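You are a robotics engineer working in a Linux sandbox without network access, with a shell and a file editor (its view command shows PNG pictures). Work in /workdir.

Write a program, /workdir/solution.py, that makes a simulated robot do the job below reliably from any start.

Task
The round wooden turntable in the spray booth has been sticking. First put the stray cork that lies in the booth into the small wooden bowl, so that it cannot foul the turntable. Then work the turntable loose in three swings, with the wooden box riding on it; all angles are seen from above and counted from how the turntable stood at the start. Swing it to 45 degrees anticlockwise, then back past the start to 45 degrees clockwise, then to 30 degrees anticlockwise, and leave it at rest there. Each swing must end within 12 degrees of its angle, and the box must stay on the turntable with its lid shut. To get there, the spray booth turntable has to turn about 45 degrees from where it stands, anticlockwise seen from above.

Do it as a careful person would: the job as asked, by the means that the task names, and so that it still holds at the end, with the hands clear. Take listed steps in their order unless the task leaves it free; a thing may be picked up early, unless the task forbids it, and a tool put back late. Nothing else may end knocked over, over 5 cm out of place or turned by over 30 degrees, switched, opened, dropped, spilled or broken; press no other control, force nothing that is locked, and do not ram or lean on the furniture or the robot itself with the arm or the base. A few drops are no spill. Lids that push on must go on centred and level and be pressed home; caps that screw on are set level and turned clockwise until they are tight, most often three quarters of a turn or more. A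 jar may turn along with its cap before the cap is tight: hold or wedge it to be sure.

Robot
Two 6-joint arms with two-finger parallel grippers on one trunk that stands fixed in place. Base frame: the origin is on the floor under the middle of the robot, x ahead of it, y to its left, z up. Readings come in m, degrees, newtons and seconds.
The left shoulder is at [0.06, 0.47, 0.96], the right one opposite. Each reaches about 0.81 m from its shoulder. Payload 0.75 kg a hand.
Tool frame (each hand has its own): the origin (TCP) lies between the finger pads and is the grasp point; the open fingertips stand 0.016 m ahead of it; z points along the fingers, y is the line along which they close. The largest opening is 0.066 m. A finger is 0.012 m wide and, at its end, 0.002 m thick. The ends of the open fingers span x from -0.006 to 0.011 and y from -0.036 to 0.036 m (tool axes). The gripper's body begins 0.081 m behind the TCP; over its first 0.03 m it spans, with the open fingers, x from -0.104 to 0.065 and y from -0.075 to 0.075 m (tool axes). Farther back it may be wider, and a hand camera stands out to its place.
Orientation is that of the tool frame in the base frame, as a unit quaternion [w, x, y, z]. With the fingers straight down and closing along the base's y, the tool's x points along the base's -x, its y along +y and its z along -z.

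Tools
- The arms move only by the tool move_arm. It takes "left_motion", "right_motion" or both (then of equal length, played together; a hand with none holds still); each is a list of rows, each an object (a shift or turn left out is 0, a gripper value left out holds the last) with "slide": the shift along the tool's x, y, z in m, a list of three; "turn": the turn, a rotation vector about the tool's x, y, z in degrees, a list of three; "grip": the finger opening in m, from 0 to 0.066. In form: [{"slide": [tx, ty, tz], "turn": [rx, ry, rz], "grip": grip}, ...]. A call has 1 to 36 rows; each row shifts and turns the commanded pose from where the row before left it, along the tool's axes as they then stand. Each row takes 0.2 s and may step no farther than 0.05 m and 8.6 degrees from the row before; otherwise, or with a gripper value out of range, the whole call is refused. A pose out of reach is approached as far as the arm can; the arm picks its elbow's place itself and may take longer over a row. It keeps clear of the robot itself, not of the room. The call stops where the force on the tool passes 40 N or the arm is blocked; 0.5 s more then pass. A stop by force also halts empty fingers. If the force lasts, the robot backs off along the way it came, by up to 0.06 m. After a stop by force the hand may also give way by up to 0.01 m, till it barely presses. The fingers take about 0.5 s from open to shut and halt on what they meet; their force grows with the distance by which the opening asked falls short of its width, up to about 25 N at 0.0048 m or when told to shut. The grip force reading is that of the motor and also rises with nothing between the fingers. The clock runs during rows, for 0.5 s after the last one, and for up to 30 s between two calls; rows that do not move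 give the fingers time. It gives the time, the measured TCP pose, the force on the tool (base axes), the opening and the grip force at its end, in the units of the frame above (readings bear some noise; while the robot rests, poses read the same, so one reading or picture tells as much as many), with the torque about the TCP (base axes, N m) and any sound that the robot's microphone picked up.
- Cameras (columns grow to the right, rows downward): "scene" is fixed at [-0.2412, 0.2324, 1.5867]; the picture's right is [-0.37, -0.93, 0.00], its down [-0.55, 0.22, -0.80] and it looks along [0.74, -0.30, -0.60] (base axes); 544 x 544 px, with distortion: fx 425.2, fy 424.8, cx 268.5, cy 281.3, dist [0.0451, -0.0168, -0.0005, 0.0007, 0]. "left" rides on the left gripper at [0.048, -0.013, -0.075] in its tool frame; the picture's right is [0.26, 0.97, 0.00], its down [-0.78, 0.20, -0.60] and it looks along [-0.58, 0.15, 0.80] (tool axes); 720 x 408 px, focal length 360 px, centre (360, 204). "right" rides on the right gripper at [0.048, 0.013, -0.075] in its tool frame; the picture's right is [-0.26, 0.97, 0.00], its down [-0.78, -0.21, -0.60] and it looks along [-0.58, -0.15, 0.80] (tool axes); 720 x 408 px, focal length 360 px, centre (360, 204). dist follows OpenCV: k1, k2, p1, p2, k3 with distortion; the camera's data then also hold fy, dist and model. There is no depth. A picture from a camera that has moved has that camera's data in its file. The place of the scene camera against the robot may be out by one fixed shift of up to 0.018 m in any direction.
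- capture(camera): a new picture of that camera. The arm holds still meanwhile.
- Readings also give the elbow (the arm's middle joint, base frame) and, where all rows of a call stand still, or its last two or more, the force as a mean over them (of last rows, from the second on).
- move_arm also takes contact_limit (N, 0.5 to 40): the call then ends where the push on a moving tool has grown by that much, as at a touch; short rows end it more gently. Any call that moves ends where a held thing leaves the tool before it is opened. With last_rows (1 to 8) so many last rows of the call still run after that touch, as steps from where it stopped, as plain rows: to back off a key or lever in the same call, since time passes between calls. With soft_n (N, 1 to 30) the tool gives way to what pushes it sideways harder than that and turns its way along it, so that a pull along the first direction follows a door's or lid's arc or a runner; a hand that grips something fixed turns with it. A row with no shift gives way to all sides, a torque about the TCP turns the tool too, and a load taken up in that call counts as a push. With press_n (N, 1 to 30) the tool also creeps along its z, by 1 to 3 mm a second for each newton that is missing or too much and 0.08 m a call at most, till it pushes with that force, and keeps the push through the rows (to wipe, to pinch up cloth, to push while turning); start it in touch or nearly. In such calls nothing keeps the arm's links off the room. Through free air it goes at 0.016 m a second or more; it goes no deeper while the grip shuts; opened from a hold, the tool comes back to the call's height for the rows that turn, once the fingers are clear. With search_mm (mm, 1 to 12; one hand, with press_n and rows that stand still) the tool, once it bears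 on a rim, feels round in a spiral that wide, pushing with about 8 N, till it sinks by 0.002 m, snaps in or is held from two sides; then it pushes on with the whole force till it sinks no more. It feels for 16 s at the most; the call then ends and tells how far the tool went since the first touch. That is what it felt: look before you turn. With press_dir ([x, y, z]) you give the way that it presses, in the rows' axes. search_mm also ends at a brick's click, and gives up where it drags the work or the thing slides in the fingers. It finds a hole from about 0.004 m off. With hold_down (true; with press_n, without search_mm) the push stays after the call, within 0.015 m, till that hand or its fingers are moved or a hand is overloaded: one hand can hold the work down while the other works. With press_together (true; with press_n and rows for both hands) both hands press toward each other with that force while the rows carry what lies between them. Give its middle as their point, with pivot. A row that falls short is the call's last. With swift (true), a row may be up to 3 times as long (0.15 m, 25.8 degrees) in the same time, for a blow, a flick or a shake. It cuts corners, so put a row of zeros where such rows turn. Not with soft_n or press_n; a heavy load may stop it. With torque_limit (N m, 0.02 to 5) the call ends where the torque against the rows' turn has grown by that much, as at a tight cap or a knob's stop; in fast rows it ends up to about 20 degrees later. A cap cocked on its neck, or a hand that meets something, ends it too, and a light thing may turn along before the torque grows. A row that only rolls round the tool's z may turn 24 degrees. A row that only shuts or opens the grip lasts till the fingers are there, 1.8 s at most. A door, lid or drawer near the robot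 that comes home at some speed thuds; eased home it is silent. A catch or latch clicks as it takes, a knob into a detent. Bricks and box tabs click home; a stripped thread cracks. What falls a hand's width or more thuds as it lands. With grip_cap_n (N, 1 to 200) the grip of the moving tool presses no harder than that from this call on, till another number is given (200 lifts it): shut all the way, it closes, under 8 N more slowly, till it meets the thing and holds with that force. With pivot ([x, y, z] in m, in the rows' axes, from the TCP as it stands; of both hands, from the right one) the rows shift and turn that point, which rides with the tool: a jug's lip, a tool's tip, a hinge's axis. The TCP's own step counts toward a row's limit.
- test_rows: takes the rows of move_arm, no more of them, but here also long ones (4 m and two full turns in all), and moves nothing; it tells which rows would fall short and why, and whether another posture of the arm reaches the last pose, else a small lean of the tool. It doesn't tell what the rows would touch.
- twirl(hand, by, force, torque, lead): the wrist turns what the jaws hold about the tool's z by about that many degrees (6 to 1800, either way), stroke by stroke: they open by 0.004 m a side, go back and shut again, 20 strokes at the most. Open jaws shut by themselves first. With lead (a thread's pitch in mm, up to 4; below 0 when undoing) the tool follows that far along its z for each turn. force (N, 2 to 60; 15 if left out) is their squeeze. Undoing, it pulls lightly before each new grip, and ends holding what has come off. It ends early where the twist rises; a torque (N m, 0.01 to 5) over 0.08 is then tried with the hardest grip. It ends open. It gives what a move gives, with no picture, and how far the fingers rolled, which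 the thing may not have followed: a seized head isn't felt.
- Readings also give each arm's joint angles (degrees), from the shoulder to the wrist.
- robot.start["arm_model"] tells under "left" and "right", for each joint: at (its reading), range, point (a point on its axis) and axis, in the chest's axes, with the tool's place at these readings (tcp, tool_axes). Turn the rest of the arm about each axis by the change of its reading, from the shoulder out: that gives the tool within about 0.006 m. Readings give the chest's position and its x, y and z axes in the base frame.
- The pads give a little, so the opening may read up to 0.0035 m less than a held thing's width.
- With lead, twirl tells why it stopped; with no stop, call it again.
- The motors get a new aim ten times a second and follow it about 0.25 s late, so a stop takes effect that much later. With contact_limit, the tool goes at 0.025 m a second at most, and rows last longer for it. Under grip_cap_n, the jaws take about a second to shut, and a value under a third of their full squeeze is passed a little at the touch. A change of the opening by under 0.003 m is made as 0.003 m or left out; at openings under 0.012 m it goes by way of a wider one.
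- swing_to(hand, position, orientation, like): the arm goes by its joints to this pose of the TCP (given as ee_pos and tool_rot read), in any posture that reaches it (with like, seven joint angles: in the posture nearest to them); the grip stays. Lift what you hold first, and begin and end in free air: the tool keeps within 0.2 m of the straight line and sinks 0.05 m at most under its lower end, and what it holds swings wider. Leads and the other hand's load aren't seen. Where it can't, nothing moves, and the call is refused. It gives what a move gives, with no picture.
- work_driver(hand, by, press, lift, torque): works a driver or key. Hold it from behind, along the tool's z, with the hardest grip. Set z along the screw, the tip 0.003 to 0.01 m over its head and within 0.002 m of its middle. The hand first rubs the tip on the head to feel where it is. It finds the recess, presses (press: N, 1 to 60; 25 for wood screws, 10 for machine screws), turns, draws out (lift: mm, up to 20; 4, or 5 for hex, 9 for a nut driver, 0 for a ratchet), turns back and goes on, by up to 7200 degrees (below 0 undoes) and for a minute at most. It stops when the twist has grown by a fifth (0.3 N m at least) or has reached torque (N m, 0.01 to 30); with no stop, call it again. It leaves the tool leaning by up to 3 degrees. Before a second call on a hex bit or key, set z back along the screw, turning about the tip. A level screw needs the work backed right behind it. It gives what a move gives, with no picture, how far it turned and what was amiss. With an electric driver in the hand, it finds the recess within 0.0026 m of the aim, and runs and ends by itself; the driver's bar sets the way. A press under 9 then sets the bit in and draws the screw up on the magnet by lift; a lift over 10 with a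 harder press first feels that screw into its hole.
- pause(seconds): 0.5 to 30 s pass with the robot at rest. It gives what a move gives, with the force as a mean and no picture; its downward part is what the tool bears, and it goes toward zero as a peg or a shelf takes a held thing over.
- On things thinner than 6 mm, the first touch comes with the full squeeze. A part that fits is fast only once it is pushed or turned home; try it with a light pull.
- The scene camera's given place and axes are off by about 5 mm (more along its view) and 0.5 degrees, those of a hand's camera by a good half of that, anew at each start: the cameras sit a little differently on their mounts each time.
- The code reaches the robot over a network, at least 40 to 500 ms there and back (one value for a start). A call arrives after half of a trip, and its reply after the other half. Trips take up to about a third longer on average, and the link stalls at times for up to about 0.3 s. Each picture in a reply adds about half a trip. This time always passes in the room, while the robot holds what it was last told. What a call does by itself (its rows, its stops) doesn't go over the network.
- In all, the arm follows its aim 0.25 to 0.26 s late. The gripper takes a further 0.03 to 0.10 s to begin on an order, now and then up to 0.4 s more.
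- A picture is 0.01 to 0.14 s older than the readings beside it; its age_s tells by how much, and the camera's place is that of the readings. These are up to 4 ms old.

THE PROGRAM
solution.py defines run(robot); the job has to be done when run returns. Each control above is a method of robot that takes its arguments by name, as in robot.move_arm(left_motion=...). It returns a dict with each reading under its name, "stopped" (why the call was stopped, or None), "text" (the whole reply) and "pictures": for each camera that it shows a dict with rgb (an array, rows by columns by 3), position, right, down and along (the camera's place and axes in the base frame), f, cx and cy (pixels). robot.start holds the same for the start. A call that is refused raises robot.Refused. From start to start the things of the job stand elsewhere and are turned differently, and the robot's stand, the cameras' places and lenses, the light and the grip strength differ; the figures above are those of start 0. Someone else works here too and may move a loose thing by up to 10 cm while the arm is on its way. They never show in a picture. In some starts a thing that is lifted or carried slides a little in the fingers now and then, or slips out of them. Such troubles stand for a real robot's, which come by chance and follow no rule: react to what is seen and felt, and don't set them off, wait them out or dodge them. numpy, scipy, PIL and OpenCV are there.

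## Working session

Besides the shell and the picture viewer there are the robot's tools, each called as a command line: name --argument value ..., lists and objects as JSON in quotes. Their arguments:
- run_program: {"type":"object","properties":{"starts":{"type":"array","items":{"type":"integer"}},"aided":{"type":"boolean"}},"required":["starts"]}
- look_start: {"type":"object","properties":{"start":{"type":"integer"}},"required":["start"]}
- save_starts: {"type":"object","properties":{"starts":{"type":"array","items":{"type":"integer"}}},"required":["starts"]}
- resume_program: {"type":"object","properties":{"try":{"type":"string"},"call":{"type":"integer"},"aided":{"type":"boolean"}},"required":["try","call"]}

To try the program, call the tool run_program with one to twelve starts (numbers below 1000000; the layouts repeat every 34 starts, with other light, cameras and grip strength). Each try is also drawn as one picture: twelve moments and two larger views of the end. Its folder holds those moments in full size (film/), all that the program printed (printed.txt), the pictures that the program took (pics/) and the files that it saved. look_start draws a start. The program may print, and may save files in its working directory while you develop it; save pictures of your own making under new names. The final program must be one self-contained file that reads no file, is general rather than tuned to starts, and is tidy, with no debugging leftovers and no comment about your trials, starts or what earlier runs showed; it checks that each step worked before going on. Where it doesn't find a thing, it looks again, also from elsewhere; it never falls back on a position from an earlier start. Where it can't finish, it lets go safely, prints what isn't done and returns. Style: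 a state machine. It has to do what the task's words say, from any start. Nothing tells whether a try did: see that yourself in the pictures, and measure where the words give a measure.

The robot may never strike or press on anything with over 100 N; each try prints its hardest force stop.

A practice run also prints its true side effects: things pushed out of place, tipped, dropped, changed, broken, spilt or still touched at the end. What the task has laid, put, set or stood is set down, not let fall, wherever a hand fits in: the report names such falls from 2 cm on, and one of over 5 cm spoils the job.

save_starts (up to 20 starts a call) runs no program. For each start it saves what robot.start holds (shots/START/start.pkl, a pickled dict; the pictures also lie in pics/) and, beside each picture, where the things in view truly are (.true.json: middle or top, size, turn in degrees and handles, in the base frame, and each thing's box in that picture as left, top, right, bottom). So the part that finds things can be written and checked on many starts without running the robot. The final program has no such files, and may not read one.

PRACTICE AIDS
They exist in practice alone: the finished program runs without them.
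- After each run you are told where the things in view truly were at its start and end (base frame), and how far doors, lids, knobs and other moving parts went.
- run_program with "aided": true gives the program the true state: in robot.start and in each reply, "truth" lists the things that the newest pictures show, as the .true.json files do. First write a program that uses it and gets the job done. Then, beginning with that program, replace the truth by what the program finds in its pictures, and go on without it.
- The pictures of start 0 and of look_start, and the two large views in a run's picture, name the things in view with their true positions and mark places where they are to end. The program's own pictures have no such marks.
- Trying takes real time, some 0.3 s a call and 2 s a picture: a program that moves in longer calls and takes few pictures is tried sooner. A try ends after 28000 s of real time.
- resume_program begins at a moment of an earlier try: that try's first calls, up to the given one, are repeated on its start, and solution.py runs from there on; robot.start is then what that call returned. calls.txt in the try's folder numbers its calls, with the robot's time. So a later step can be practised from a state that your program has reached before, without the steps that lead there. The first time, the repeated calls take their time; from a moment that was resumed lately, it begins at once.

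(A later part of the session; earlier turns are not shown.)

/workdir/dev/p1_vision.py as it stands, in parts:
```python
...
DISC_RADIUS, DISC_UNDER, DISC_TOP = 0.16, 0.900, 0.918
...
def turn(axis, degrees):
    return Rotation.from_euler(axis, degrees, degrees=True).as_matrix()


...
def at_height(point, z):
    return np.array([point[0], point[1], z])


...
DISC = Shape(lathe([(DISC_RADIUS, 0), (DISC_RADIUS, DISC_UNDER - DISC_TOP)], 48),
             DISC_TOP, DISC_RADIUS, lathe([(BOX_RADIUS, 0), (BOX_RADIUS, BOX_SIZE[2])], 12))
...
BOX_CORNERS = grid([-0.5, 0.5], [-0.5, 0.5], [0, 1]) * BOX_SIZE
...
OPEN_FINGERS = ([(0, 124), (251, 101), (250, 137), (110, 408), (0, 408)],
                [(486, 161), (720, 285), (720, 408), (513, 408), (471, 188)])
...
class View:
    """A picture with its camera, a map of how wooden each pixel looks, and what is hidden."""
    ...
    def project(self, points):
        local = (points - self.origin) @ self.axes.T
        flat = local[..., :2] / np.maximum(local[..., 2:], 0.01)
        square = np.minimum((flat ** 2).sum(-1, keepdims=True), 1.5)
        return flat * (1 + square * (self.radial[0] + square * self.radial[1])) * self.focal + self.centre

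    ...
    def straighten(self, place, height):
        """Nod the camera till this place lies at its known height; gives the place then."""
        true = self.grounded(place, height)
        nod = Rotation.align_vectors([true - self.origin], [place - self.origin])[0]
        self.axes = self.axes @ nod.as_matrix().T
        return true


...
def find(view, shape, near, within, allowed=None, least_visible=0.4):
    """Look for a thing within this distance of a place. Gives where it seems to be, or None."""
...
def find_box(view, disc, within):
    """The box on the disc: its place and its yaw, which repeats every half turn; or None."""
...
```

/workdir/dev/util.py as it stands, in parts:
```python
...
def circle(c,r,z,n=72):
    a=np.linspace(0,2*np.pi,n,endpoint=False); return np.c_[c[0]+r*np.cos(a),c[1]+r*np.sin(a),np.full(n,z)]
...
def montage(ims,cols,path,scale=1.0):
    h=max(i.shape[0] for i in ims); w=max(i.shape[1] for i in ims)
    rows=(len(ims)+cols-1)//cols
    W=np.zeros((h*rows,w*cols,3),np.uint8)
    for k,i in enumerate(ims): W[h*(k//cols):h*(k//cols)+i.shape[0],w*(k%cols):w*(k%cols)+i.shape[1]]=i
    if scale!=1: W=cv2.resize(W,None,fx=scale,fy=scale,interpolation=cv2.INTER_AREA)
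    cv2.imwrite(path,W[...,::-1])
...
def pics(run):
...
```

run_program --starts '[0,2]' --aided true

```text
start 0: the program ran to its end; ended at 136 s after 81 calls; force stops 1, the hardest at 40 N; side effects: none; picture: runs/007_start0/film.png
truly, at the start (base frame, m): bottle cork middle [0.418, 0.292, 0.887], turned -105.0 degrees; nut bowl middle [0.58, -0.005, 0.891], turned 166.0 degrees; spray booth turntable middle [0.64, 0.25, 0.906], turned to 0.0 degrees (shut 0.0, open 360.0); settled paint tin middle [0.42, -0.45, 0.927], turned -90.0 degrees; spray booth fan switch middle [0.331, -0.18, 1.156], turned to -0.0 degrees (shut 0.0, open 50.0); tin shaker door middle [0.629, -0.454, 1.101], turned to 0.0 degrees (shut 0.0, open 110.0); keepsake box lid middle [0.638, 0.25, 0.996], turned to -0.0 degrees (shut 0.0, open 100.0); keepsake box middle [0.64, 0.25, 0.954], turned -90.0 degrees; tin shaker stop button middle [0.634, -0.472, 0.912], slid to -0.0 (shut 0.0, open 0.004); tin shaker start button middle [0.634, -0.428, 0.912], slid to -0.0 (shut 0.0, open 0.004)
truly, at the end (base frame, m): bottle cork middle [0.586, -0.007, 0.894], turned -127.0 degrees; nut bowl middle [0.58, -0.005, 0.891], turned 166.0 degrees; spray booth turntable middle [0.64, 0.25, 0.906], turned to 35.1 degrees (shut 0.0, open 360.0); settled paint tin middle [0.42, -0.45, 0.927], turned -90.0 degrees; spray booth fan switch middle [0.331, -0.18, 1.156], turned to -0.0 degrees (shut 0.0, open 50.0); tin shaker door middle [0.629, -0.454, 1.101], turned to 0.0 degrees (shut 0.0, open 110.0); keepsake box lid middle [0.638, 0.249, 0.996], turned to -0.0 degrees (shut 0.0, open 100.0); keepsake box middle [0.64, 0.25, 0.954], turned -55.0 degrees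; tin shaker stop button middle [0.634, -0.472, 0.912], slid to -0.0 (shut 0.0, open 0.004); tin shaker start button middle [0.634, -0.428, 0.912], slid to -0.0 (shut 0.0, open 0.004)
truly, parts that move: spray booth turntable turns from 0 (shut) to 360 (open) degrees: 0 at the start, -45.9 to 47.7 on the way, 35.1 at the end; spray booth fan switch turns from 0 (shut) to 50 (open) degrees: -0 at the start, -0 to -0 on the way, -0 at the end; tin shaker door turns from 0 (shut) to 110 (open) degrees: 0 at the start, 0 to 0 on the way, 0 at the end; keepsake box lid turns from 0 (shut) to 100 (open) degrees: -0 at the start, -0 to -0 on the way, -0 at the end; tin shaker stop button slides from 0 (shut) to 4 (open) mm: -0 at the start, -0 to -0 on the way, -0 at the end; tin shaker start button slides from 0 (shut) to 4 (open) mm: -0 at the start, -0 to -0 on the way, -0 at the end; lacquer spray can button slides from 0 (shut) to 3 (open) mm: -0 at the start, -0 to -0 on the way, -0 at the end
bowl held Sighting(place=array([ 0.5848, -0.0052,  0.9062]), match=0.8625688050922594, visible=0.3958333333333333)
release (42.5, 0.0, 0.007, 0.024807503604307057)
'check_cork' was stopped: stopped in row 3 (left hand): the force on the tool passed its limit at 40 N (the readings are from after the stop); the com
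touch [0.5505 0.3395 0.9367]
stroke 45.76780143838948 turned 43.0 angle 43.0 BoxSighting(place=array([0.6532, 0.2525, 0.918 ]), yaw=48.0, match=0.7654924114920119)
touch [0.5268 0.1936 0.9362]
stroke -89.07538922960208 turned -90.0 angle -47.0 BoxSighting(place=array([0.6482, 0.2505, 0.918 ]), yaw=-42.0, match=0.8439726157275594)
touch [0.5828 0.3607 0.9367]
stroke 78.93276717883612 turned 78.0 angle 31.0 BoxSighting(place=array([0.6512, 0.2515, 0.918 ]), yaw=36.0, match=0.8074504742916159)

start 2: the program ran to its end; ended at 115 s after 74 calls; force stops 0; side effects: none; picture: runs/007_start2/film.png
truly, at the start (base frame, m): bottle cork middle [0.58, 0.046, 0.887], turned -115.0 degrees; nut bowl middle [0.577, -0.079, 0.891], turned -172.0 degrees; spray booth turntable middle [0.74, 0.25, 0.906], turned to 0.0 degrees (shut 0.0, open 360.0); settled paint tin middle [0.52, -0.45, 0.927], turned -90.0 degrees; resin inlay tile middle [0.53, -0.85, 0.888], turned -82.0 degrees; spray booth fan switch middle [0.431, -0.18, 1.156], turned to -0.0 degrees (shut 0.0, open 50.0); tin shaker door middle [0.729, -0.454, 1.101], turned to 0.0 degrees (shut 0.0, open 110.0); curing box door middle [0.729, -0.855, 1.066], turned to 0.0 degrees (shut 0.0, open 110.0); curing box start button middle [0.734, -0.828, 0.906], slid to -0.0 (shut 0.0, open 0.004)
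truly, at the end (base frame, m): bottle cork middle [0.587, -0.091, 0.894], turned -139.0 degrees; nut bowl middle [0.577, -0.079, 0.891], turned -172.0 degrees; spray booth turntable middle [0.74, 0.25, 0.906], turned to 27.4 degrees (shut 0.0, open 360.0); settled paint tin middle [0.52, -0.45, 0.927], turned -90.0 degrees; resin inlay tile middle [0.53, -0.85, 0.888], turned -82.0 degrees; keepsake box lid middle [0.738, 0.249, 0.996], turned to -0.0 degrees (shut 0.0, open 100.0); keepsake box middle [0.74, 0.25, 0.954], turned -63.0 degrees; tin shaker door middle [0.729, -0.454, 1.101], turned to 0.0 degrees (shut 0.0, open 110.0); curing box door middle [0.729, -0.855, 1.066], turned to 0.0 degrees (shut 0.0, open 110.0); curing box start button middle [0.734, -0.828, 0.906], slid to -0.0 (shut 0.0, open 0.004)
truly, parts that move: spray booth turntable turns from 0 (shut) to 360 (open) degrees: 0 at the start, -48.2 to 44.5 on the way, 27.4 at the end; spray booth fan switch turns from 0 (shut) to 50 (open) degrees: -0 at the start, -0 to -0 on the way, -0 at the end; tin shaker door turns from 0 (shut) to 110 (open) degrees: 0 at the start, 0 to 0 on the way, 0 at the end; curing box door turns from 0 (shut) to 110 (open) degrees: 0 at the start, 0 to 0 on the way, 0 at the end; curing box start button slides from 0 (shut) to 4 (open) mm: -0 at the start, -0 to -0 on the way, -0 at the end; keepsake box lid turns from 0 (shut) to 100 (open) degrees: -0 at the start, -0 to -0 on the way, -0 at the end; lacquer spray can button slides from 0 (shut) to 3 (open) mm: -0 at the start, -0 to -0 on the way, -0 at the end
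bowl held Sighting(place=array([ 0.5735, -0.0837,  0.9135]), match=1.0, visible=0.4166666666666667)
release (57.5, 0.004, 0.017, 0.018002741056166838)
touch [0.6456 0.3223 0.9381]
stroke 44.52652598702514 turned 43.0 angle 43.0 BoxSighting(place=array([0.7394, 0.2397, 0.918 ]), yaw=44.0, match=0.8418478620088692)
touch [0.6211 0.1751 0.9387]
stroke -91.39404533278525 turned -88.0 angle -45.0 BoxSighting(place=array([0.7354, 0.2417, 0.918 ]), yaw=-44.0, match=0.7948788056599619)
touch [0.6722 0.3471 0.9383]
stroke 75.83546612564061 turned 71.0 angle 26.0 BoxSighting(place=array([0.7414, 0.2397, 0.918 ]), yaw=27.0, match=0.813346054878638)
```

```bash
cd /workdir/runs/007_start0; ls . pics | head -40; cut -c1-210 trace.txt
```

```text
.:
calls.txt
film
film.png
log.pkl
pics
printed.txt
solution.py
trace.txt

pics:
000_left.json
000_left.png
000_right.json
000_right.png
000_scene.json
000_scene.png
002_left.json
002_left.png
006_left.json
006_left.png
011_left.json
011_left.png
014_left.json
014_left.png
017_left.json
017_left.png
019_left.json
019_left.png
022_left.json
022_left.png
024_left.json
024_left.png
027_left.json
027_left.png
032_left.json
032_left.png
034_left.json
034_left.png
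036_left.json
1 move find_disc/survey/travel/move [0.3316, 0.3702, 1.1711] F [-12.0, 5.9, -13.8] 0.0659  t 1.9
2 cap find_disc/survey/look | cork [0.418, 0.292, 0.887] 0 bowl [0.58, -0.005, 0.891] tt 0.0
3 move centre_disc/travel/move [0.5489, 0.4327, 1.0524] F [-18.7, 0.8, -8.2] 0.0659  t 4.8
4 move centre_disc/travel/move [0.5489, 0.4307, 1.027] F [24.2, -1.0, 6.0] 0.0659  t 7.2
5 cap centre_disc/look | cork [0.418, 0.292, 0.887] 0 bowl [0.58, -0.005, 0.891] tt 0.0
6 move centre_disc/travel/rise/settle/move [0.5476, 0.431, 1.0567] F [-20.4, 1.8, -8.9] 0.0659  t 8.8
7 move centre_disc/travel/move [0.4775, 0.2144, 1.0566] F [-17.3, 11.0, -9.8] 0.0659  t 11.0
8 move centre_disc/travel/move [0.4769, 0.2118, 1.0307] F [11.6, -5.9, 7.3] 0.0659  t 12.9
9 cap centre_disc/look | cork [0.418, 0.292, 0.887] 0 bowl [0.58, -0.005, 0.891] tt 0.0
10 move centre_disc/see_box/look_at/travel/rise/settle/move [0.4764, 0.2114, 1.0546] F [-18.1, 12.0, -9.6] 0.0659  t 14.6
11 move centre_disc/see_box/look_at/travel/move [0.365, 0.355, 1.192] F [-0.1, -0.7, -9.8] 0.0659  t 17.2
12 cap centre_disc/see_box/look_at/look | cork [0.418, 0.292, 0.887] 0 bowl [0.58, -0.005, 0.891] tt 0.0
13 move find_bowl/survey/travel/move [0.2807, 0.2852, 1.1711] F [11.2, -9.0, 10.9] 0.0659  t 19.5
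14 cap find_bowl/survey/look | cork [0.418, 0.292, 0.887] 0 bowl [0.58, -0.005, 0.891] tt 0.0
15 move find_bowl/see_bowl/look_at/travel/move [0.5107, 0.0995, 1.0039] F [-23.3, 19.0, -10.3] 0.0659  t 23.4
16 cap find_bowl/see_bowl/look_at/look | cork [0.418, 0.292, 0.887] 0 bowl [0.58, -0.005, 0.891] tt 0.0
17 move find_cork/survey/travel/move [0.2783, 0.284, 1.1696] F [10.2, -8.6, 10.7] 0.0659  t 27.3
18 cap find_cork/survey/look | cork [0.418, 0.292, 0.887] 0 bowl [0.58, -0.005, 0.891] tt 0.0
19 move find_cork/see_cork/look_at/travel/move [0.3479, 0.3437, 0.9888] F [0.7, -1.0, 7.4] 0.0659  t 30.3
20 cap find_cork/see_cork/look_at/look | cork [0.418, 0.292, 0.887] 0 bowl [0.58, -0.005, 0.891] tt 0.0
21 move take_cork/travel_low/settle/move [0.3755, 0.3191, 0.951] F [2.2, -0.1, 6.6] 0.0659  t 32.6
22 cap take_cork/look | cork [0.409, 0.355, 0.887] 0 bowl [0.58, -0.005, 0.891] tt 0.0
23 move take_cork/see_cork/look_at/travel/rise/settle/move [0.3755, 0.3186, 1.0557] F [1.2, -1.0, -8.4] 0.0659  t 35.0
24 move take_cork/see_cork/look_at/travel/move [0.3269, 0.3841, 1.0561] F [11.8, -3.6, 4.5] 0.0659  t 36.5
25 move take_cork/see_cork/look_at/travel/move [0.3272, 0.3865, 0.9889] F [0.5, -0.7, 6.8] 0.0659  t 38.1
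26 cap take_cork/see_cork/look_at/look | cork [0.407, 0.37, 0.887] 0 bowl [0.58, -0.005, 0.891] tt 0.0
27 move take_cork/travel_low/settle/move [0.3585, 0.3898, 0.95] F [0.9, 1.3, 7.6] 0.0659  t 40.4
28 cap take_cork/look | cork [0.407, 0.37, 0.887] 0 bowl [0.58, -0.005, 0.891] tt 0.0
29 move take_cork/travel_low/settle/move [0.3904, 0.378, 0.9297] F [-11.6, 3.9, -1.4] 0.0659  t 42.3
30 cap take_cork/look | cork [0.407, 0.37, 0.887] 0 bowl [0.58, -0.005, 0.891] tt 0.0
31 move take_cork/settle/move [0.4092, 0.3699, 0.8952] F [-11.3, 3.9, 1.3] 0.0659  t 44.6
32 move take_cork/grip [0.4097, 0.3689, 0.8951] F [-12.9, 1.7, 0.3] 0.0296  t 45.9
33 move carry_cork/carry_to/settle/move [0.4088, 0.3708, 0.9628] F [0.6, 0.7, -10.1] 0.0296  t 47.7
34 move carry_cork/carry_to/move [0.5421, 0.0446, 0.9571] F [-23.8, 21.5, -6.2] 0.0296  t 52.3
35 cap carry_cork/look_holding/look | cork [0.542, 0.049, 0.953] 4 bowl [0.58, -0.005, 0.891] tt 0.0
bowl held Sighting(place=array([ 0.5848, -0.0052,  0.9062]), match=0.8625688050922594, visible=0.3958333333333333)
release (42.5, 0.0, 0.007, 0.024807503604307057)
36 move set_down_cork/settle/move [0.5833, -0.0083, 0.9627] F [-23.7, 21.5, -2.9] 0.0296  t 54.6
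37 move set_down_cork/settle/move [0.5816, -0.0091, 0.9221] F [5.0, -4.7, 6.6] 0.0296  t 56.4
38 move set_down_cork/settle/move [0.5859, -0.0054, 0.9077] F [5.1, -4.5, 6.6] 0.0296  t 57.8
39 move set_down_cork/settle/move [0.5789, -0.0092, 0.9034] F [17.8, -17.0, 1.6] 0.0296  t 58.9
40 move set_down_cork/settle/move [0.5864, -0.0084, 0.9142] F [-8.2, 7.4, -6.0] 0.0296  t 60.1
41 move set_down_cork/settle/move [0.5803, -0.0075, 0.903] F [26.2, -23.8, 0.7] 0.0296  t 61.3
42 move set_down_cork/grip [0.579, -0.0082, 0.9024] F [21.1, -20.2, -0.9] 0.0385  t 62.5
43 move set_down_cork/settle/move [0.5793, -0.0087, 0.937] F [-1.7, 2.5, -8.6] 0.0385  t 64.3
44 move check_cork/see_bowl/look_at/travel/rise/settle/move [0.5795, -0.008, 0.9523] F [-19.6, 16.9, -2.9] 0.0385 stopped in row 3 (left hand): the force on the tool passed its limit at 40 N (the readings are f
'check_cork' was stopped: stopped in row 3 (left hand): the force on the tool passed its limit at 40 N (the readings are from after the stop); the commanded pose is now the measured one
45 move recover [0.5793, -0.0084, 0.9518] F [-20.6, 19.1, -3.1] 0.0385  t 66.8
46 move check_cork/see_bowl/look_at/travel/rise/settle/move [0.5807, -0.0103, 1.0368] F [-1.0, 1.2, -10.0] 0.0385  t 68.6
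47 move check_cork/see_bowl/look_at/travel/rise/settle/move [0.5805, -0.0079, 1.0518] F [11.3, -11.1, -3.0] 0.0385  t 69.8
48 move check_cork/see_bowl/look_at/travel/move [0.4958, 0.0765, 1.0615] F [-1.6, 0.2, -9.4] 0.0385  t 71.9
49 move check_cork/see_bowl/look_at/travel/move [0.4953, 0.0748, 1.0154] F [-19.7, 16.4, -7.8] 0.0385  t 73.5
50 move check_cork/see_bowl/look_at/open_hand/grip [0.4956, 0.0747, 1.015] F [-10.3, 8.1, -3.9] 0.0655  t 74.6
51 cap check_cork/see_bowl/look_at/look | cork [0.586, -0.007, 0.894] 0 bowl [0.58, -0.005, 0.891] tt 0.0
52 move swing/grip [0.4957, 0.0747, 1.0149] F [-11.4, 8.9, -3.8] 0.0  t 76.5
53 move swing/travel/rise/settle/move [0.4975, 0.0729, 1.0555] F [26.1, -23.9, 12.5] 0.0  t 77.9
54 move swing/travel/move [0.5486, 0.3393, 1.052] F [21.0, -5.4, 6.2] 0.0  t 80.3
55 move swing/travel/move [0.5472, 0.3381, 0.9583] F [3.1, -1.1, 7.0] 0.0  t 82.2
56 move swing/press_along [0.5505, 0.3395, 0.9367] F [7.3, -0.5, 13.4] 0.0  t 85.3
touch [0.5505 0.3395 0.9367]
57 move swing/press_along [0.5124, 0.2431, 0.9365] F [-12.1, 6.4, 7.5] 0.0  t 88.1
58 move swing/see_box/look_at/travel/rise/settle/move [0.5139, 0.2413, 1.0448] F [-0.2, 0.4, -9.2] 0.0  t 89.9
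59 move swing/see_box/look_at/travel/move [0.3661, 0.3553, 1.1937] F [0.5, -0.7, -9.5] 0.0  t 92.5
60 move swing/see_box/look_at/open_hand/grip [0.3648, 0.3568, 1.1955] F [1.8, -1.6, -5.5] 0.0659  t 93.9
61 cap swing/see_box/look_at/look | cork [0.586, -0.007, 0.894] 0 bowl [0.58, -0.005, 0.891] tt 45.7
stroke 45.76780143838948 turned 43.0 angle 43.0 BoxSighting(place=array([0.6532, 0.2525, 0.918 ]), yaw=48.0, match=0.7654924114920119)
62 move swing/grip [0.3644, 0.3574, 1.1964] F [-2.1, 0.9, -10.7] 0.0  t 95.8
63 move swing/travel/move [0.5245, 0.193, 1.0477] F [-16.7, 10.8, -6.9] 0.0  t 98.1
64 move swing/travel/move [0.5248, 0.197, 0.9531] F [3.1, -2.7, 6.5] 0.0  t 100.1
65 move swing/press_along [0.5268, 0.1936, 0.9362] F [5.6, -4.7, 13.9] 0.0  t 103.2
touch [0.5268 0.1936 0.9362]
66 move swing/press_along [0.5899, 0.3669, 0.9366] F [-14.7, 2.2, 11.1] 0.0  t 107.7
67 move swing/see_box/look_at/travel/rise/settle/move [0.5935, 0.3673, 1.0358] F [-0.7, -0.4, -8.5] 0.0  t 109.4
68 move swing/see_box/look_at/travel/rise/settle/move [0.591, 0.3668, 1.0547] F [22.9, -5.1, 7.3] 0.0  t 110.6
69 move swing/see_box/look_at/travel/move [0.3639, 0.3553, 1.1953] F [0.8, 1.0, -9.7] 0.0  t 113.3
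70 move swing/see_box/look_at/open_hand/grip [0.3621, 0.3556, 1.1971] F [3.0, -0.3, -4.8] 0.0659  t 114.8
71 cap swing/see_box/look_at/look | cork [0.586, -0.007, 0.894] 0 bowl [0.58, -0.005, 0.891] tt -44.3
stroke -89.07538922960208 turned -90.0 angle -47.0 BoxSighting(place=array([0.6482, 0.2505, 0.918 ]), yaw=-42.0, match=0.8439726157275594)
72 move swing/grip [0.3618, 0.3556, 1.1981] F [3.3, 0.1, -3.0] 0.0  t 116.5
73 move swing/travel/move [0.5795, 0.3626, 1.0475] F [-19.5, 3.5, -6.7] 0.0  t 118.9
74 move swing/travel/move [0.5795, 0.3597, 0.9534] F [2.5, -1.0, 7.4] 0.0  t 120.7
75 move swing/press_along [0.5828, 0.3607, 0.9367] F [5.9, 0.3, 13.7] 0.0  t 124.0
touch [0.5828 0.3607 0.9367]
76 move swing/press_along [0.52, 0.2061, 0.9364] F [-11.4, 8.2, 10.5] 0.0  t 127.9
77 move swing/see_box/look_at/travel/rise/settle/move [0.5215, 0.2015, 1.0373] F [-1.1, -0.4, -8.7] 0.0  t 129.7
78 move swing/see_box/look_at/travel/rise/settle/move [0.5212, 0.2086, 1.0549] F [18.3, -11.1, 5.6] 0.0  t 130.8
79 move swing/see_box/look_at/travel/move [0.3628, 0.3562, 1.194] F [0.3, 0.5, -9.9] 0.0  t 133.7
80 move swing/see_box/look_at/open_hand/grip [0.3622, 0.3574, 1.1962] F [-1.2, 0.0, -8.9] 0.0659  t 135.1
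81 cap swing/see_box/look_at/look | cork [0.586, -0.007, 0.894] 0 bowl [0.58, -0.005, 0.891] tt 35.1
stroke 78.93276717883612 turned 78.0 angle 31.0 BoxSighting(place=array([0.6512, 0.2515, 0.918 ]), yaw=36.0, match=0.8074504742916159)
```

View /workdir/runs/007_start0/film.png

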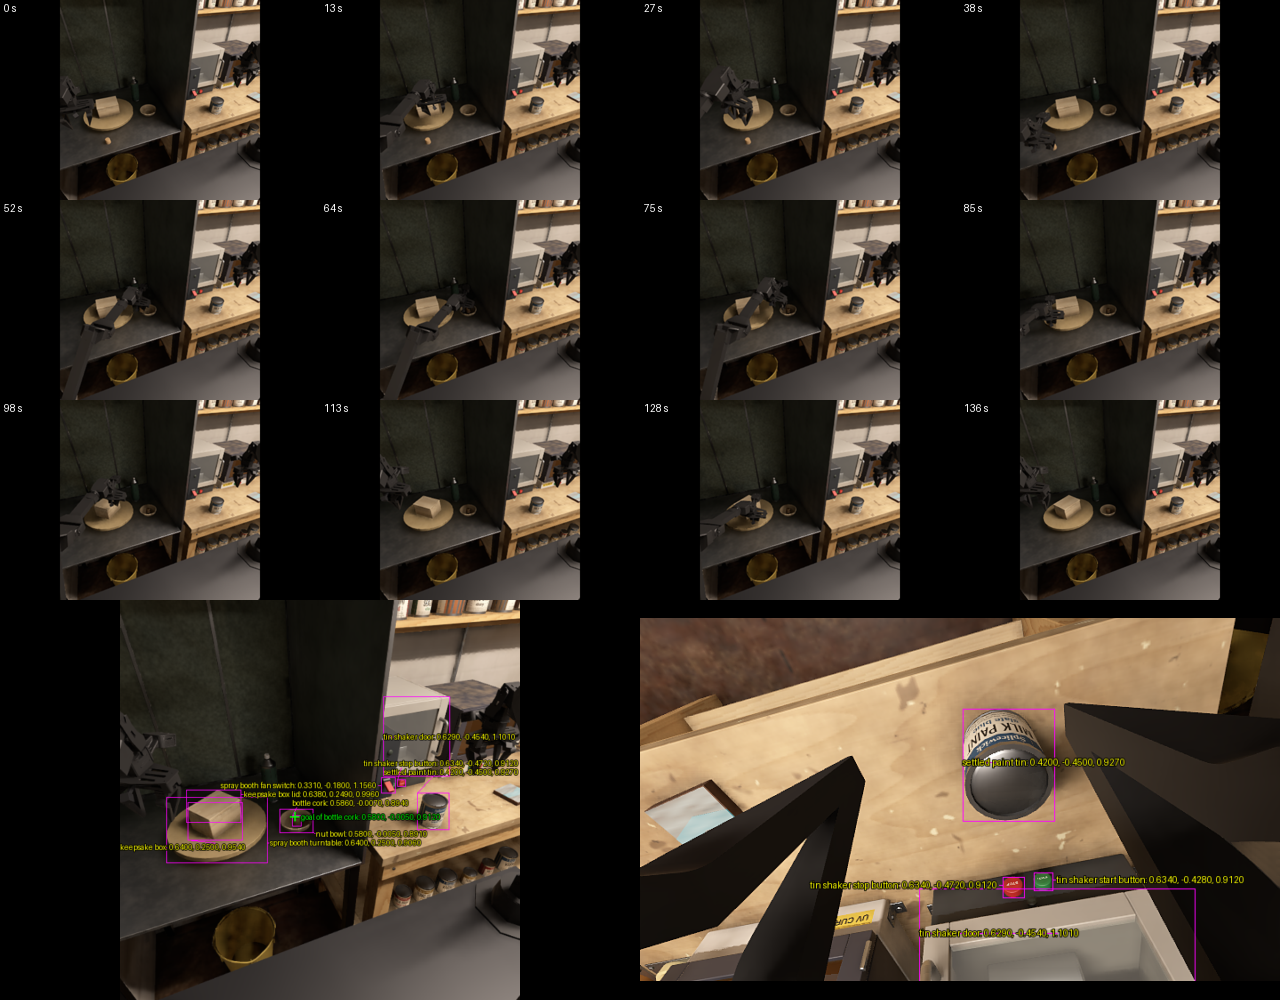

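```bash
cd /workdir/dev; cat > v1.py <<'E'
import sys; from util import *; from sol import *
ims=[]
for run in sys.argv[1:]:
  for t,c,p,T,last in pics(run):
    if 'see_box' not in t: continue
    v=View(p,OPEN_FINGERS); tt=T['spray booth turntable']; d=at_height(tt['pivot'],DISC_TOP)
    s=find(v,DISC,d,0.06,least_visible=0.3); pl=v.straighten(s.place,DISC_TOP); b=find_box(v,pl,0.021)
    print(run,tt['now'],b.yaw,round(b.match,2),(pl-d).round(3),(b.place-pl).round(3))
    im=(255*(p['rgb']/255.)**0.7).astype(np.uint8)
    C=v.project(BOX_CORNERS@turn('z',b.yaw).T+b.place)
    for q in C: cv2.circle(im,tuple((q*16).astype(int).tolist()),24,(0,255,0),-1,cv2.LINE_AA,4)
    ims.append(cv2.resize(im[:300,200:600],None,fx=1.25,fy=1.25,interpolation=cv2.INTER_CUBIC))
montage(ims,4,'/workdir/pics/a.png')
E
python3 v1.py 007_start0 007_start2
```

```text
007_start0 0.0 5.0 0.8 [0.029 0.018 0.   ] [0.01 0.   0.  ]
007_start0 45.7 47.0 0.8 [0.032 0.015 0.   ] [0.006 0.003 0.   ]
007_start0 -44.3 -41.0 0.86 [0.027 0.019 0.   ] [0.002 0.003 0.   ]
007_start0 35.1 36.0 0.81 [0.029 0.017 0.   ] [0.005 0.004 0.   ]
007_start2 0.0 1.0 0.82 [ 0.002 -0.008  0.   ] [-0.001  0.004  0.   ]
007_start2 42.7 44.0 0.84 [ 0.003 -0.008  0.   ] [0.    0.003 0.   ]
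007_start2 -46.3 -44.0 0.79 [ 0.004 -0.01   0.   ] [-0.004  0.005  0.   ]
007_start2 27.4 27.0 0.81 [ 0.002 -0.008  0.   ] [0.002 0.003 0.   ]
```

View /workdir/pics/a.png

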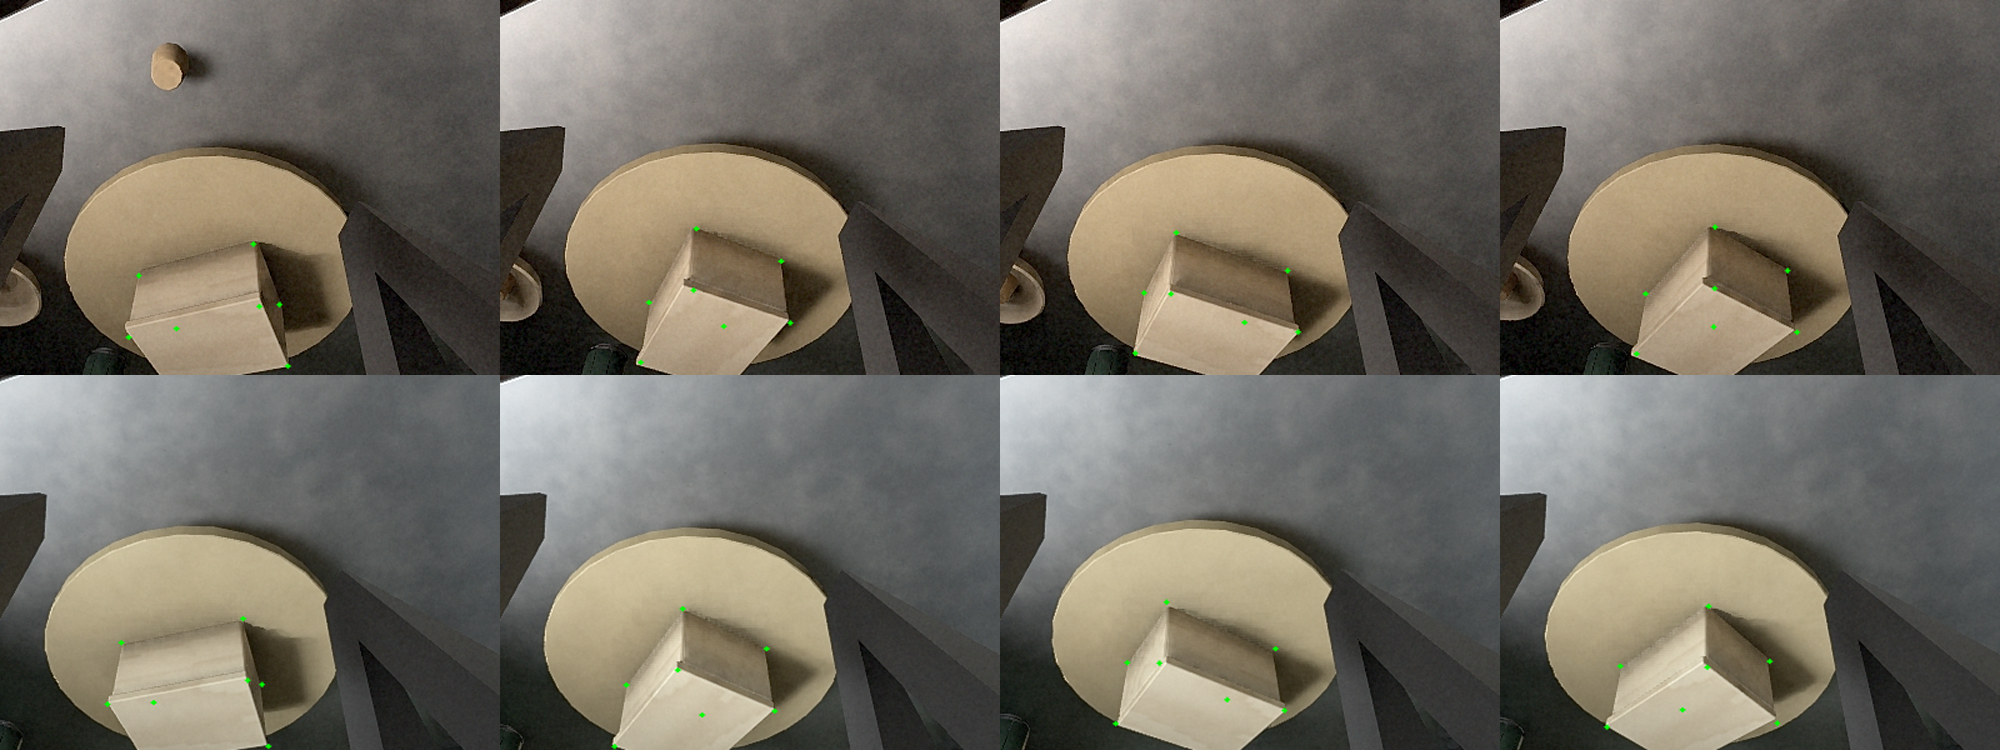

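run_program --starts '[19,11,14,5]' --aided true

```text
start 19: the program ran to its end; ended at 120 s after 71 calls; force stops 0; side effects: none; picture: runs/008_start19/film.png
truly, at the start (base frame, m): bottle cork middle [0.638, 0.032, 0.887], turned -53.0 degrees; nut bowl middle [0.463, 0.087, 0.891], turned -9.0 degrees; spray booth turntable middle [0.59, 0.3, 0.906], turned to 0.0 degrees (shut 0.0, open 360.0); keepsake box lid middle [0.588, 0.3, 0.996], turned to -0.0 degrees (shut 0.0, open 100.0); settled paint tin middle [0.37, -0.4, 0.927], turned -90.0 degrees; keepsake box middle [0.59, 0.3, 0.954], turned -90.0 degrees; tin shaker door middle [0.579, -0.404, 1.101], turned to 0.0 degrees (shut 0.0, open 110.0); spray booth fan switch middle [0.281, -0.13, 1.156], turned to -0.0 degrees (shut 0.0, open 50.0); tin shaker stop button middle [0.584, -0.422, 0.912], slid to -0.0 (shut 0.0, open 0.004); tin shaker start button middle [0.584, -0.378, 0.912], slid to -0.0 (shut 0.0, open 0.004); resin inlay tile middle [0.38, -0.8, 0.888], turned -82.0 degrees; curing box door middle [0.579, -0.805, 1.066], turned to 0.0 degrees (shut 0.0, open 110.0)
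truly, at the end (base frame, m): bottle cork middle [0.462, 0.089, 0.894], turned -47.0 degrees; nut bowl middle [0.463, 0.087, 0.891], turned -9.0 degrees; spray booth turntable middle [0.59, 0.3, 0.906], turned to 25.7 degrees (shut 0.0, open 360.0); settled paint tin middle [0.37, -0.4, 0.927], turned -90.0 degrees; tin shaker door middle [0.579, -0.404, 1.101], turned to 0.0 degrees (shut 0.0, open 110.0); spray booth fan switch middle [0.281, -0.13, 1.156], turned to -0.0 degrees (shut 0.0, open 50.0); keepsake box lid middle [0.588, 0.299, 0.996], turned to -0.0 degrees (shut 0.0, open 100.0); tin shaker stop button middle [0.584, -0.422, 0.912], slid to -0.0 (shut 0.0, open 0.004); keepsake box middle [0.59, 0.3, 0.954], turned -64.0 degrees; tin shaker start button middle [0.584, -0.378, 0.912], slid to -0.0 (shut 0.0, open 0.004); resin inlay tile middle [0.38, -0.8, 0.888], turned -82.0 degrees; curing box door middle [0.579, -0.805, 1.066], turned to 0.0 degrees (shut 0.0, open 110.0)
truly, parts that move: spray booth turntable turns from 0 (shut) to 360 (open) degrees: 0 at the start, -50 to 46.2 on the way, 25.7 at the end; keepsake box lid turns from 0 (shut) to 100 (open) degrees: -0 at the start, -0 to -0 on the way, -0 at the end; tin shaker door turns from 0 (shut) to 110 (open) degrees: 0 at the start, 0 to 0 on the way, 0 at the end; spray booth fan switch turns from 0 (shut) to 50 (open) degrees: -0 at the start, -0 to -0 on the way, -0 at the end; tin shaker stop button slides from 0 (shut) to 4 (open) mm: -0 at the start, -0 to -0 on the way, -0 at the end; tin shaker start button slides from 0 (shut) to 4 (open) mm: -0 at the start, -0 to -0 on the way, -0 at the end; curing box door turns from 0 (shut) to 110 (open) degrees: 0 at the start, 0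 to 0 on the way, 0 at the end; lacquer spray can button slides from 0 (shut) to 3 (open) mm: -0 at the start, -0 to -0 on the way, -0 at the end
bowl held Sighting(place=array([0.4645, 0.0909, 0.9073]), match=0.9806809955173068, visible=0.375)
release (35.0, 0.0, 0.001, 0.15355089243290299)
touch [0.4948 0.3735 0.9363]
stroke 44.47111541628681 turned 47.0 angle 47.0 BoxSighting(place=array([0.5891, 0.2904, 0.918 ]), yaw=47.0, match=0.8400325869612931)
touch [0.4749 0.2209 0.9372]
stroke -93.83095210796188 turned -92.0 angle -45.0 BoxSighting(place=array([0.5861, 0.2924, 0.918 ]), yaw=-45.0, match=0.7856832088880851)
touch [0.5215 0.3915 0.9362]
stroke 74.06720715343363 turned 72.0 angle 27.0 BoxSighting(place=array([0.5921, 0.2924, 0.918 ]), yaw=27.0, match=0.795461827461738)

start 11: the program ran to its end; ended at 89 s after 69 calls; force stops 5, the hardest at 40 N; side effects: none; picture: runs/008_start11/film.png
truly, at the start (base frame, m): bottle cork middle [0.623, -0.019, 0.887], turned -30.0 degrees; nut bowl middle [0.461, -0.068, 0.891], turned -137.0 degrees; spray booth turntable middle [0.64, 0.25, 0.906], turned to 0.0 degrees (shut 0.0, open 360.0); settled paint tin middle [0.42, -0.45, 0.927], turned -90.0 degrees; resin inlay tile middle [0.43, -0.85, 0.888], turned -82.0 degrees; tin shaker door middle [0.629, -0.454, 1.101], turned to 0.0 degrees (shut 0.0, open 110.0); curing box door middle [0.629, -0.855, 1.066], turned to 0.0 degrees (shut 0.0, open 110.0); curing box start button middle [0.634, -0.828, 0.906], slid to -0.0 (shut 0.0, open 0.004); tin shaker stop button middle [0.634, -0.472, 0.912], slid to -0.0 (shut 0.0, open 0.004); keepsake box lid middle [0.638, 0.25, 0.996], turned to -0.0 degrees (shut 0.0, open 100.0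); spray booth fan switch middle [0.331, -0.18, 1.156], turned to -0.0 degrees (shut 0.0, open 50.0); curing box stop button middle [0.634, -0.872, 0.906], slid to -0.0 (shut 0.0, open 0.004); keepsake box middle [0.64, 0.25, 0.954], turned -90.0 degrees
truly, at the end (base frame, m): bottle cork middle [0.623, -0.019, 0.887], turned -30.0 degrees; nut bowl middle [0.461, -0.068, 0.891], turned -137.0 degrees; spray booth turntable middle [0.64, 0.25, 0.906], turned to 0.0 degrees (shut 0.0, open 360.0); keepsake box lid middle [0.638, 0.25, 0.996], turned to -0.0 degrees (shut 0.0, open 100.0); keepsake box middle [0.64, 0.25, 0.954], turned -90.0 degrees; settled paint tin middle [0.42, -0.45, 0.927], turned -90.0 degrees; resin inlay tile middle [0.43, -0.85, 0.888], turned -82.0 degrees; tin shaker door middle [0.629, -0.454, 1.101], turned to 0.0 degrees (shut 0.0, open 110.0); curing box door middle [0.629, -0.855, 1.066], turned to 0.0 degrees (shut 0.0, open 110.0); spray booth fan switch middle [0.331, -0.18, 1.156], turned to -0.0 degrees (shut 0.0, open 50.0); lacquer spray can middle [0.876, -0.07, 0.961], turned 90.0 degrees; curing box start button middle [0.634, -0.828, 0.906], slid to -0.0 (shut 0.0, open 0.004); tin shaker stop button middle [0.634, -0.472, 0.912], slid to -0.0 (shut 0.0, open 0.004); lacquer spray can button middle [0.876, -0.07, 1.06], slid to -0.0 (shut 0.0, open 0.003); curing box stop button middle [0.634, -0.872, 0.906], slid to -0.0 (shut 0.0, open 0.004)
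truly, parts that move: spray booth turntable turns from 0 (shut) to 360 (open) degrees: 0 at the start, 0 to 0 on the way, 0 at the end; tin shaker door turns from 0 (shut) to 110 (open) degrees: 0 at the start, 0 to 0 on the way, 0 at the end; curing box door turns from 0 (shut) to 110 (open) degrees: 0 at the start, 0 to 0 on the way, 0 at the end; curing box start button slides from 0 (shut) to 4 (open) mm: -0 at the start, -0 to -0 on the way, -0 at the end; tin shaker stop button slides from 0 (shut) to 4 (open) mm: -0 at the start, -0 to -0 on the way, -0 at the end; keepsake box lid turns from 0 (shut) to 100 (open) degrees: -0 at the start, -0 to -0 on the way, -0 at the end; spray booth fan switch turns from 0 (shut) to 50 (open) degrees: -0 at the start, -0 to -0 on the way, -0 at the end; curing box stop button slides from 0 (shut) to 4 (open) mm: -0 at the start, -0 to -0 on the way, -0 at the end
'take_cork' was stopped: stopped in row 5 (left hand): the force on the tool passed its limit at 40 N (the readings are from after the stop); the comm
'take_cork' was stopped: stopped in row 5 (left hand): the force on the tool passed its limit at 40 N (the readings are from after the stop); the comm
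'take_cork' was stopped: stopped in row 5 (left hand): the force on the tool passed its limit at 40 N (the readings are from after the stop); the comm
'take_cork' was stopped: stopped in row 5 (left hand): the force on the tool passed its limit at 40 N (the readings are from after the stop); the comm
'take_cork' was stopped: stopped in row 5 (left hand): the force on the tool passed its limit at 40 N (the readings are from after the stop); the comm
Not done: 'take_cork' did not succeed

start 14: the program ran to its end; ended at 113 s after 77 calls; force stops 0; side effects: none; picture: runs/008_start14/film.png
truly, at the start (base frame, m): bottle cork middle [0.556, 0.3, 0.887], turned -116.0 degrees; nut bowl middle [0.605, 0.041, 0.891], turned 80.0 degrees; spray booth turntable middle [0.74, 0.3, 0.906], turned to 0.0 degrees (shut 0.0, open 360.0); settled paint tin middle [0.52, -0.4, 0.927], turned -90.0 degrees; spray booth fan switch middle [0.431, -0.13, 1.156], turned to -0.0 degrees (shut 0.0, open 50.0); tin shaker door middle [0.729, -0.404, 1.101], turned to 0.0 degrees (shut 0.0, open 110.0)
truly, at the end (base frame, m): bottle cork middle [0.616, 0.035, 0.894], turned -141.0 degrees; nut bowl middle [0.605, 0.041, 0.891], turned 80.0 degrees; spray booth turntable middle [0.74, 0.3, 0.906], turned to 31.4 degrees (shut 0.0, open 360.0); settled paint tin middle [0.52, -0.4, 0.927], turned -90.0 degrees; keepsake box lid middle [0.738, 0.299, 0.996], turned to -0.0 degrees (shut 0.0, open 100.0); spray booth fan switch middle [0.431, -0.13, 1.156], turned to -0.0 degrees (shut 0.0, open 50.0); keepsake box middle [0.74, 0.3, 0.954], turned -59.0 degrees; tin shaker door middle [0.729, -0.404, 1.101], turned to 0.0 degrees (shut 0.0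, open 110.0)
truly, parts that move: spray booth turntable turns from 0 (shut) to 360 (open) degrees: 0 at the start, -54.6 to 48.4 on the way, 31.4 at the end; spray booth fan switch turns from 0 (shut) to 50 (open) degrees: -0 at the start, -0 to -0 on the way, -0 at the end; tin shaker door turns from 0 (shut) to 110 (open) degrees: 0 at the start, 0 to 0 on the way, 0 at the end; keepsake box lid turns from 0 (shut) to 100 (open) degrees: -0 at the start, -0 to -0 on the way, -0 at the end; lacquer spray can button slides from 0 (shut) to 3 (open) mm: -0 at the start, -0 to -0 on the way, -0 at the end; tin shaker start button slides from 0 (shut) to 4 (open) mm: -0 at the start, -0 to -0 on the way, -0 at the end
bowl held Sighting(place=array([0.6018, 0.0428, 0.912 ]), match=0.9974719683329264, visible=0.5)
release (40.0, 0.004, 0.003, 0.024873836361848145)
touch [0.6444 0.3699 0.9364]
stroke 46.914922613714054 turned 49.0 angle 49.0 BoxSighting(place=array([0.7456, 0.2867, 0.918 ]), yaw=49.0, match=0.8341898760921794)
touch [0.6381 0.2122 0.936 ]
stroke -97.39393595186988 turned -102.0 angle -53.0 BoxSighting(place=array([0.7456, 0.2877, 0.918 ]), yaw=-53.0, match=0.7808133521176945)
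touch [0.6748 0.3944 0.9364]
stroke 81.93446719900476 turned 87.0 angle 34.0 BoxSighting(place=array([0.7466, 0.2847, 0.918 ]), yaw=34.0, match=0.8357067231214013)

start 5: the program ran to its end; ended at 124 s after 87 calls; force stops 0; side effects: none; picture: runs/008_start5/film.png
truly, at the start (base frame, m): bottle cork middle [0.375, 0.027, 0.887], turned -123.0 degrees; nut bowl middle [0.607, -0.007, 0.891], turned -56.0 degrees; spray booth turntable middle [0.59, 0.3, 0.906], turned to 0.0 degrees (shut 0.0, open 360.0); settled paint tin middle [0.37, -0.4, 0.927], turned -90.0 degrees; tin shaker door middle [0.579, -0.404, 1.101], turned to 0.0 degrees (shut 0.0, open 110.0); keepsake box lid middle [0.588, 0.3, 0.996], turned to -0.0 degrees (shut 0.0, open 100.0); keepsake box middle [0.59, 0.3, 0.954], turned -90.0 degrees; spray booth fan switch middle [0.281, -0.13, 1.156], turned to -0.0 degrees (shut 0.0, open 50.0); tin shaker stop button middle [0.584, -0.422, 0.912], slid to -0.0 (shut 0.0, open 0.004); tin shaker start button middle [0.584, -0.378, 0.912], slid to -0.0 (shut 0.0, open 0.004); resin inlay tile middle [0.38, -0.8, 0.888], turned -82.0 degrees; curing box door middle [0.579, -0.805, 1.066], turned to 0.0 degrees (shut 0.0, open 110.0)
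truly, at the end (base frame, m): bottle cork middle [0.616, -0.007, 0.894], turned -111.0 degrees; nut bowl middle [0.607, -0.007, 0.891], turned -56.0 degrees; spray booth turntable middle [0.59, 0.3, 0.906], turned to 33.6 degrees (shut 0.0, open 360.0); settled paint tin middle [0.37, -0.4, 0.927], turned -90.0 degrees; tin shaker door middle [0.579, -0.404, 1.101], turned to 0.0 degrees (shut 0.0, open 110.0); spray booth fan switch middle [0.281, -0.13, 1.156], turned to -0.0 degrees (shut 0.0, open 50.0); keepsake box lid middle [0.588, 0.299, 0.996], turned to -0.0 degrees (shut 0.0, open 100.0); tin shaker stop button middle [0.584, -0.422, 0.912], slid to -0.0 (shut 0.0, open 0.004); tin shaker start button middle [0.584, -0.378, 0.912], slid to -0.0 (shut 0.0, open 0.004); keepsake box middle [0.59, 0.3, 0.954], turned -56.0 degrees; resin inlay tile middle [0.38, -0.8, 0.888], turned -82.0 degrees; curing box door middle [0.579, -0.805, 1.066], turned to 0.0 degrees (shut 0.0, open 110.0)
truly, parts that move: spray booth turntable turns from 0 (shut) to 360 (open) degrees: 0 at the start, -42.2 to 49.8 on the way, 33.6 at the end; tin shaker door turns from 0 (shut) to 110 (open) degrees: 0 at the start, 0 to 0 on the way, 0 at the end; keepsake box lid turns from 0 (shut) to 100 (open) degrees: -0 at the start, -0 to -0 on the way, -0 at the end; spray booth fan switch turns from 0 (shut) to 50 (open) degrees: -0 at the start, -0 to -0 on the way, -0 at the end; tin shaker stop button slides from 0 (shut) to 4 (open) mm: -0 at the start, -0 to -0 on the way, -0 at the end; tin shaker start button slides from 0 (shut) to 4 (open) mm: -0 at the start, -0 to -0 on the way, -0 at the end; curing box door turns from 0 (shut) to 110 (open) degrees: 0 at the start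, 0 to 0 on the way, 0 at the end; lacquer spray can button slides from 0 (shut) to 3 (open) mm: -0 at the start, -0 to -0 on the way, -0 at the end
bowl held Sighting(place=array([ 0.605 , -0.0105,  0.9091]), match=0.9703099867876839, visible=0.3541666666666667)
release (47.5, 0.0, 0.009000000000000001, 0.021201890230780562)
touch [0.4899 0.3866 0.9388]
stroke 45.85875415191123 turned 40.0 angle 40.0 BoxSighting(place=array([0.5967, 0.2968, 0.918 ]), yaw=47.0, match=0.7825610983281093)
touch [0.4722 0.3418 0.9387]
stroke 4.252235677666675 turned 5.0 angle 45.0 BoxSighting(place=array([0.5967, 0.2968, 0.918 ]), yaw=52.0, match=0.8120401462016308)
touch [0.4747 0.2366 0.9382]
stroke -90.67088501251038 turned -89.0 angle -44.0 BoxSighting(place=array([0.5957, 0.2988, 0.918 ]), yaw=-37.0, match=0.828776090675294)
touch [0.5184 0.4073 0.9388]
stroke 76.78594584879119 turned 75.0 angle 31.0 BoxSighting(place=array([0.5967, 0.2968, 0.918 ]), yaw=38.0, match=0.8046351386279935)
```

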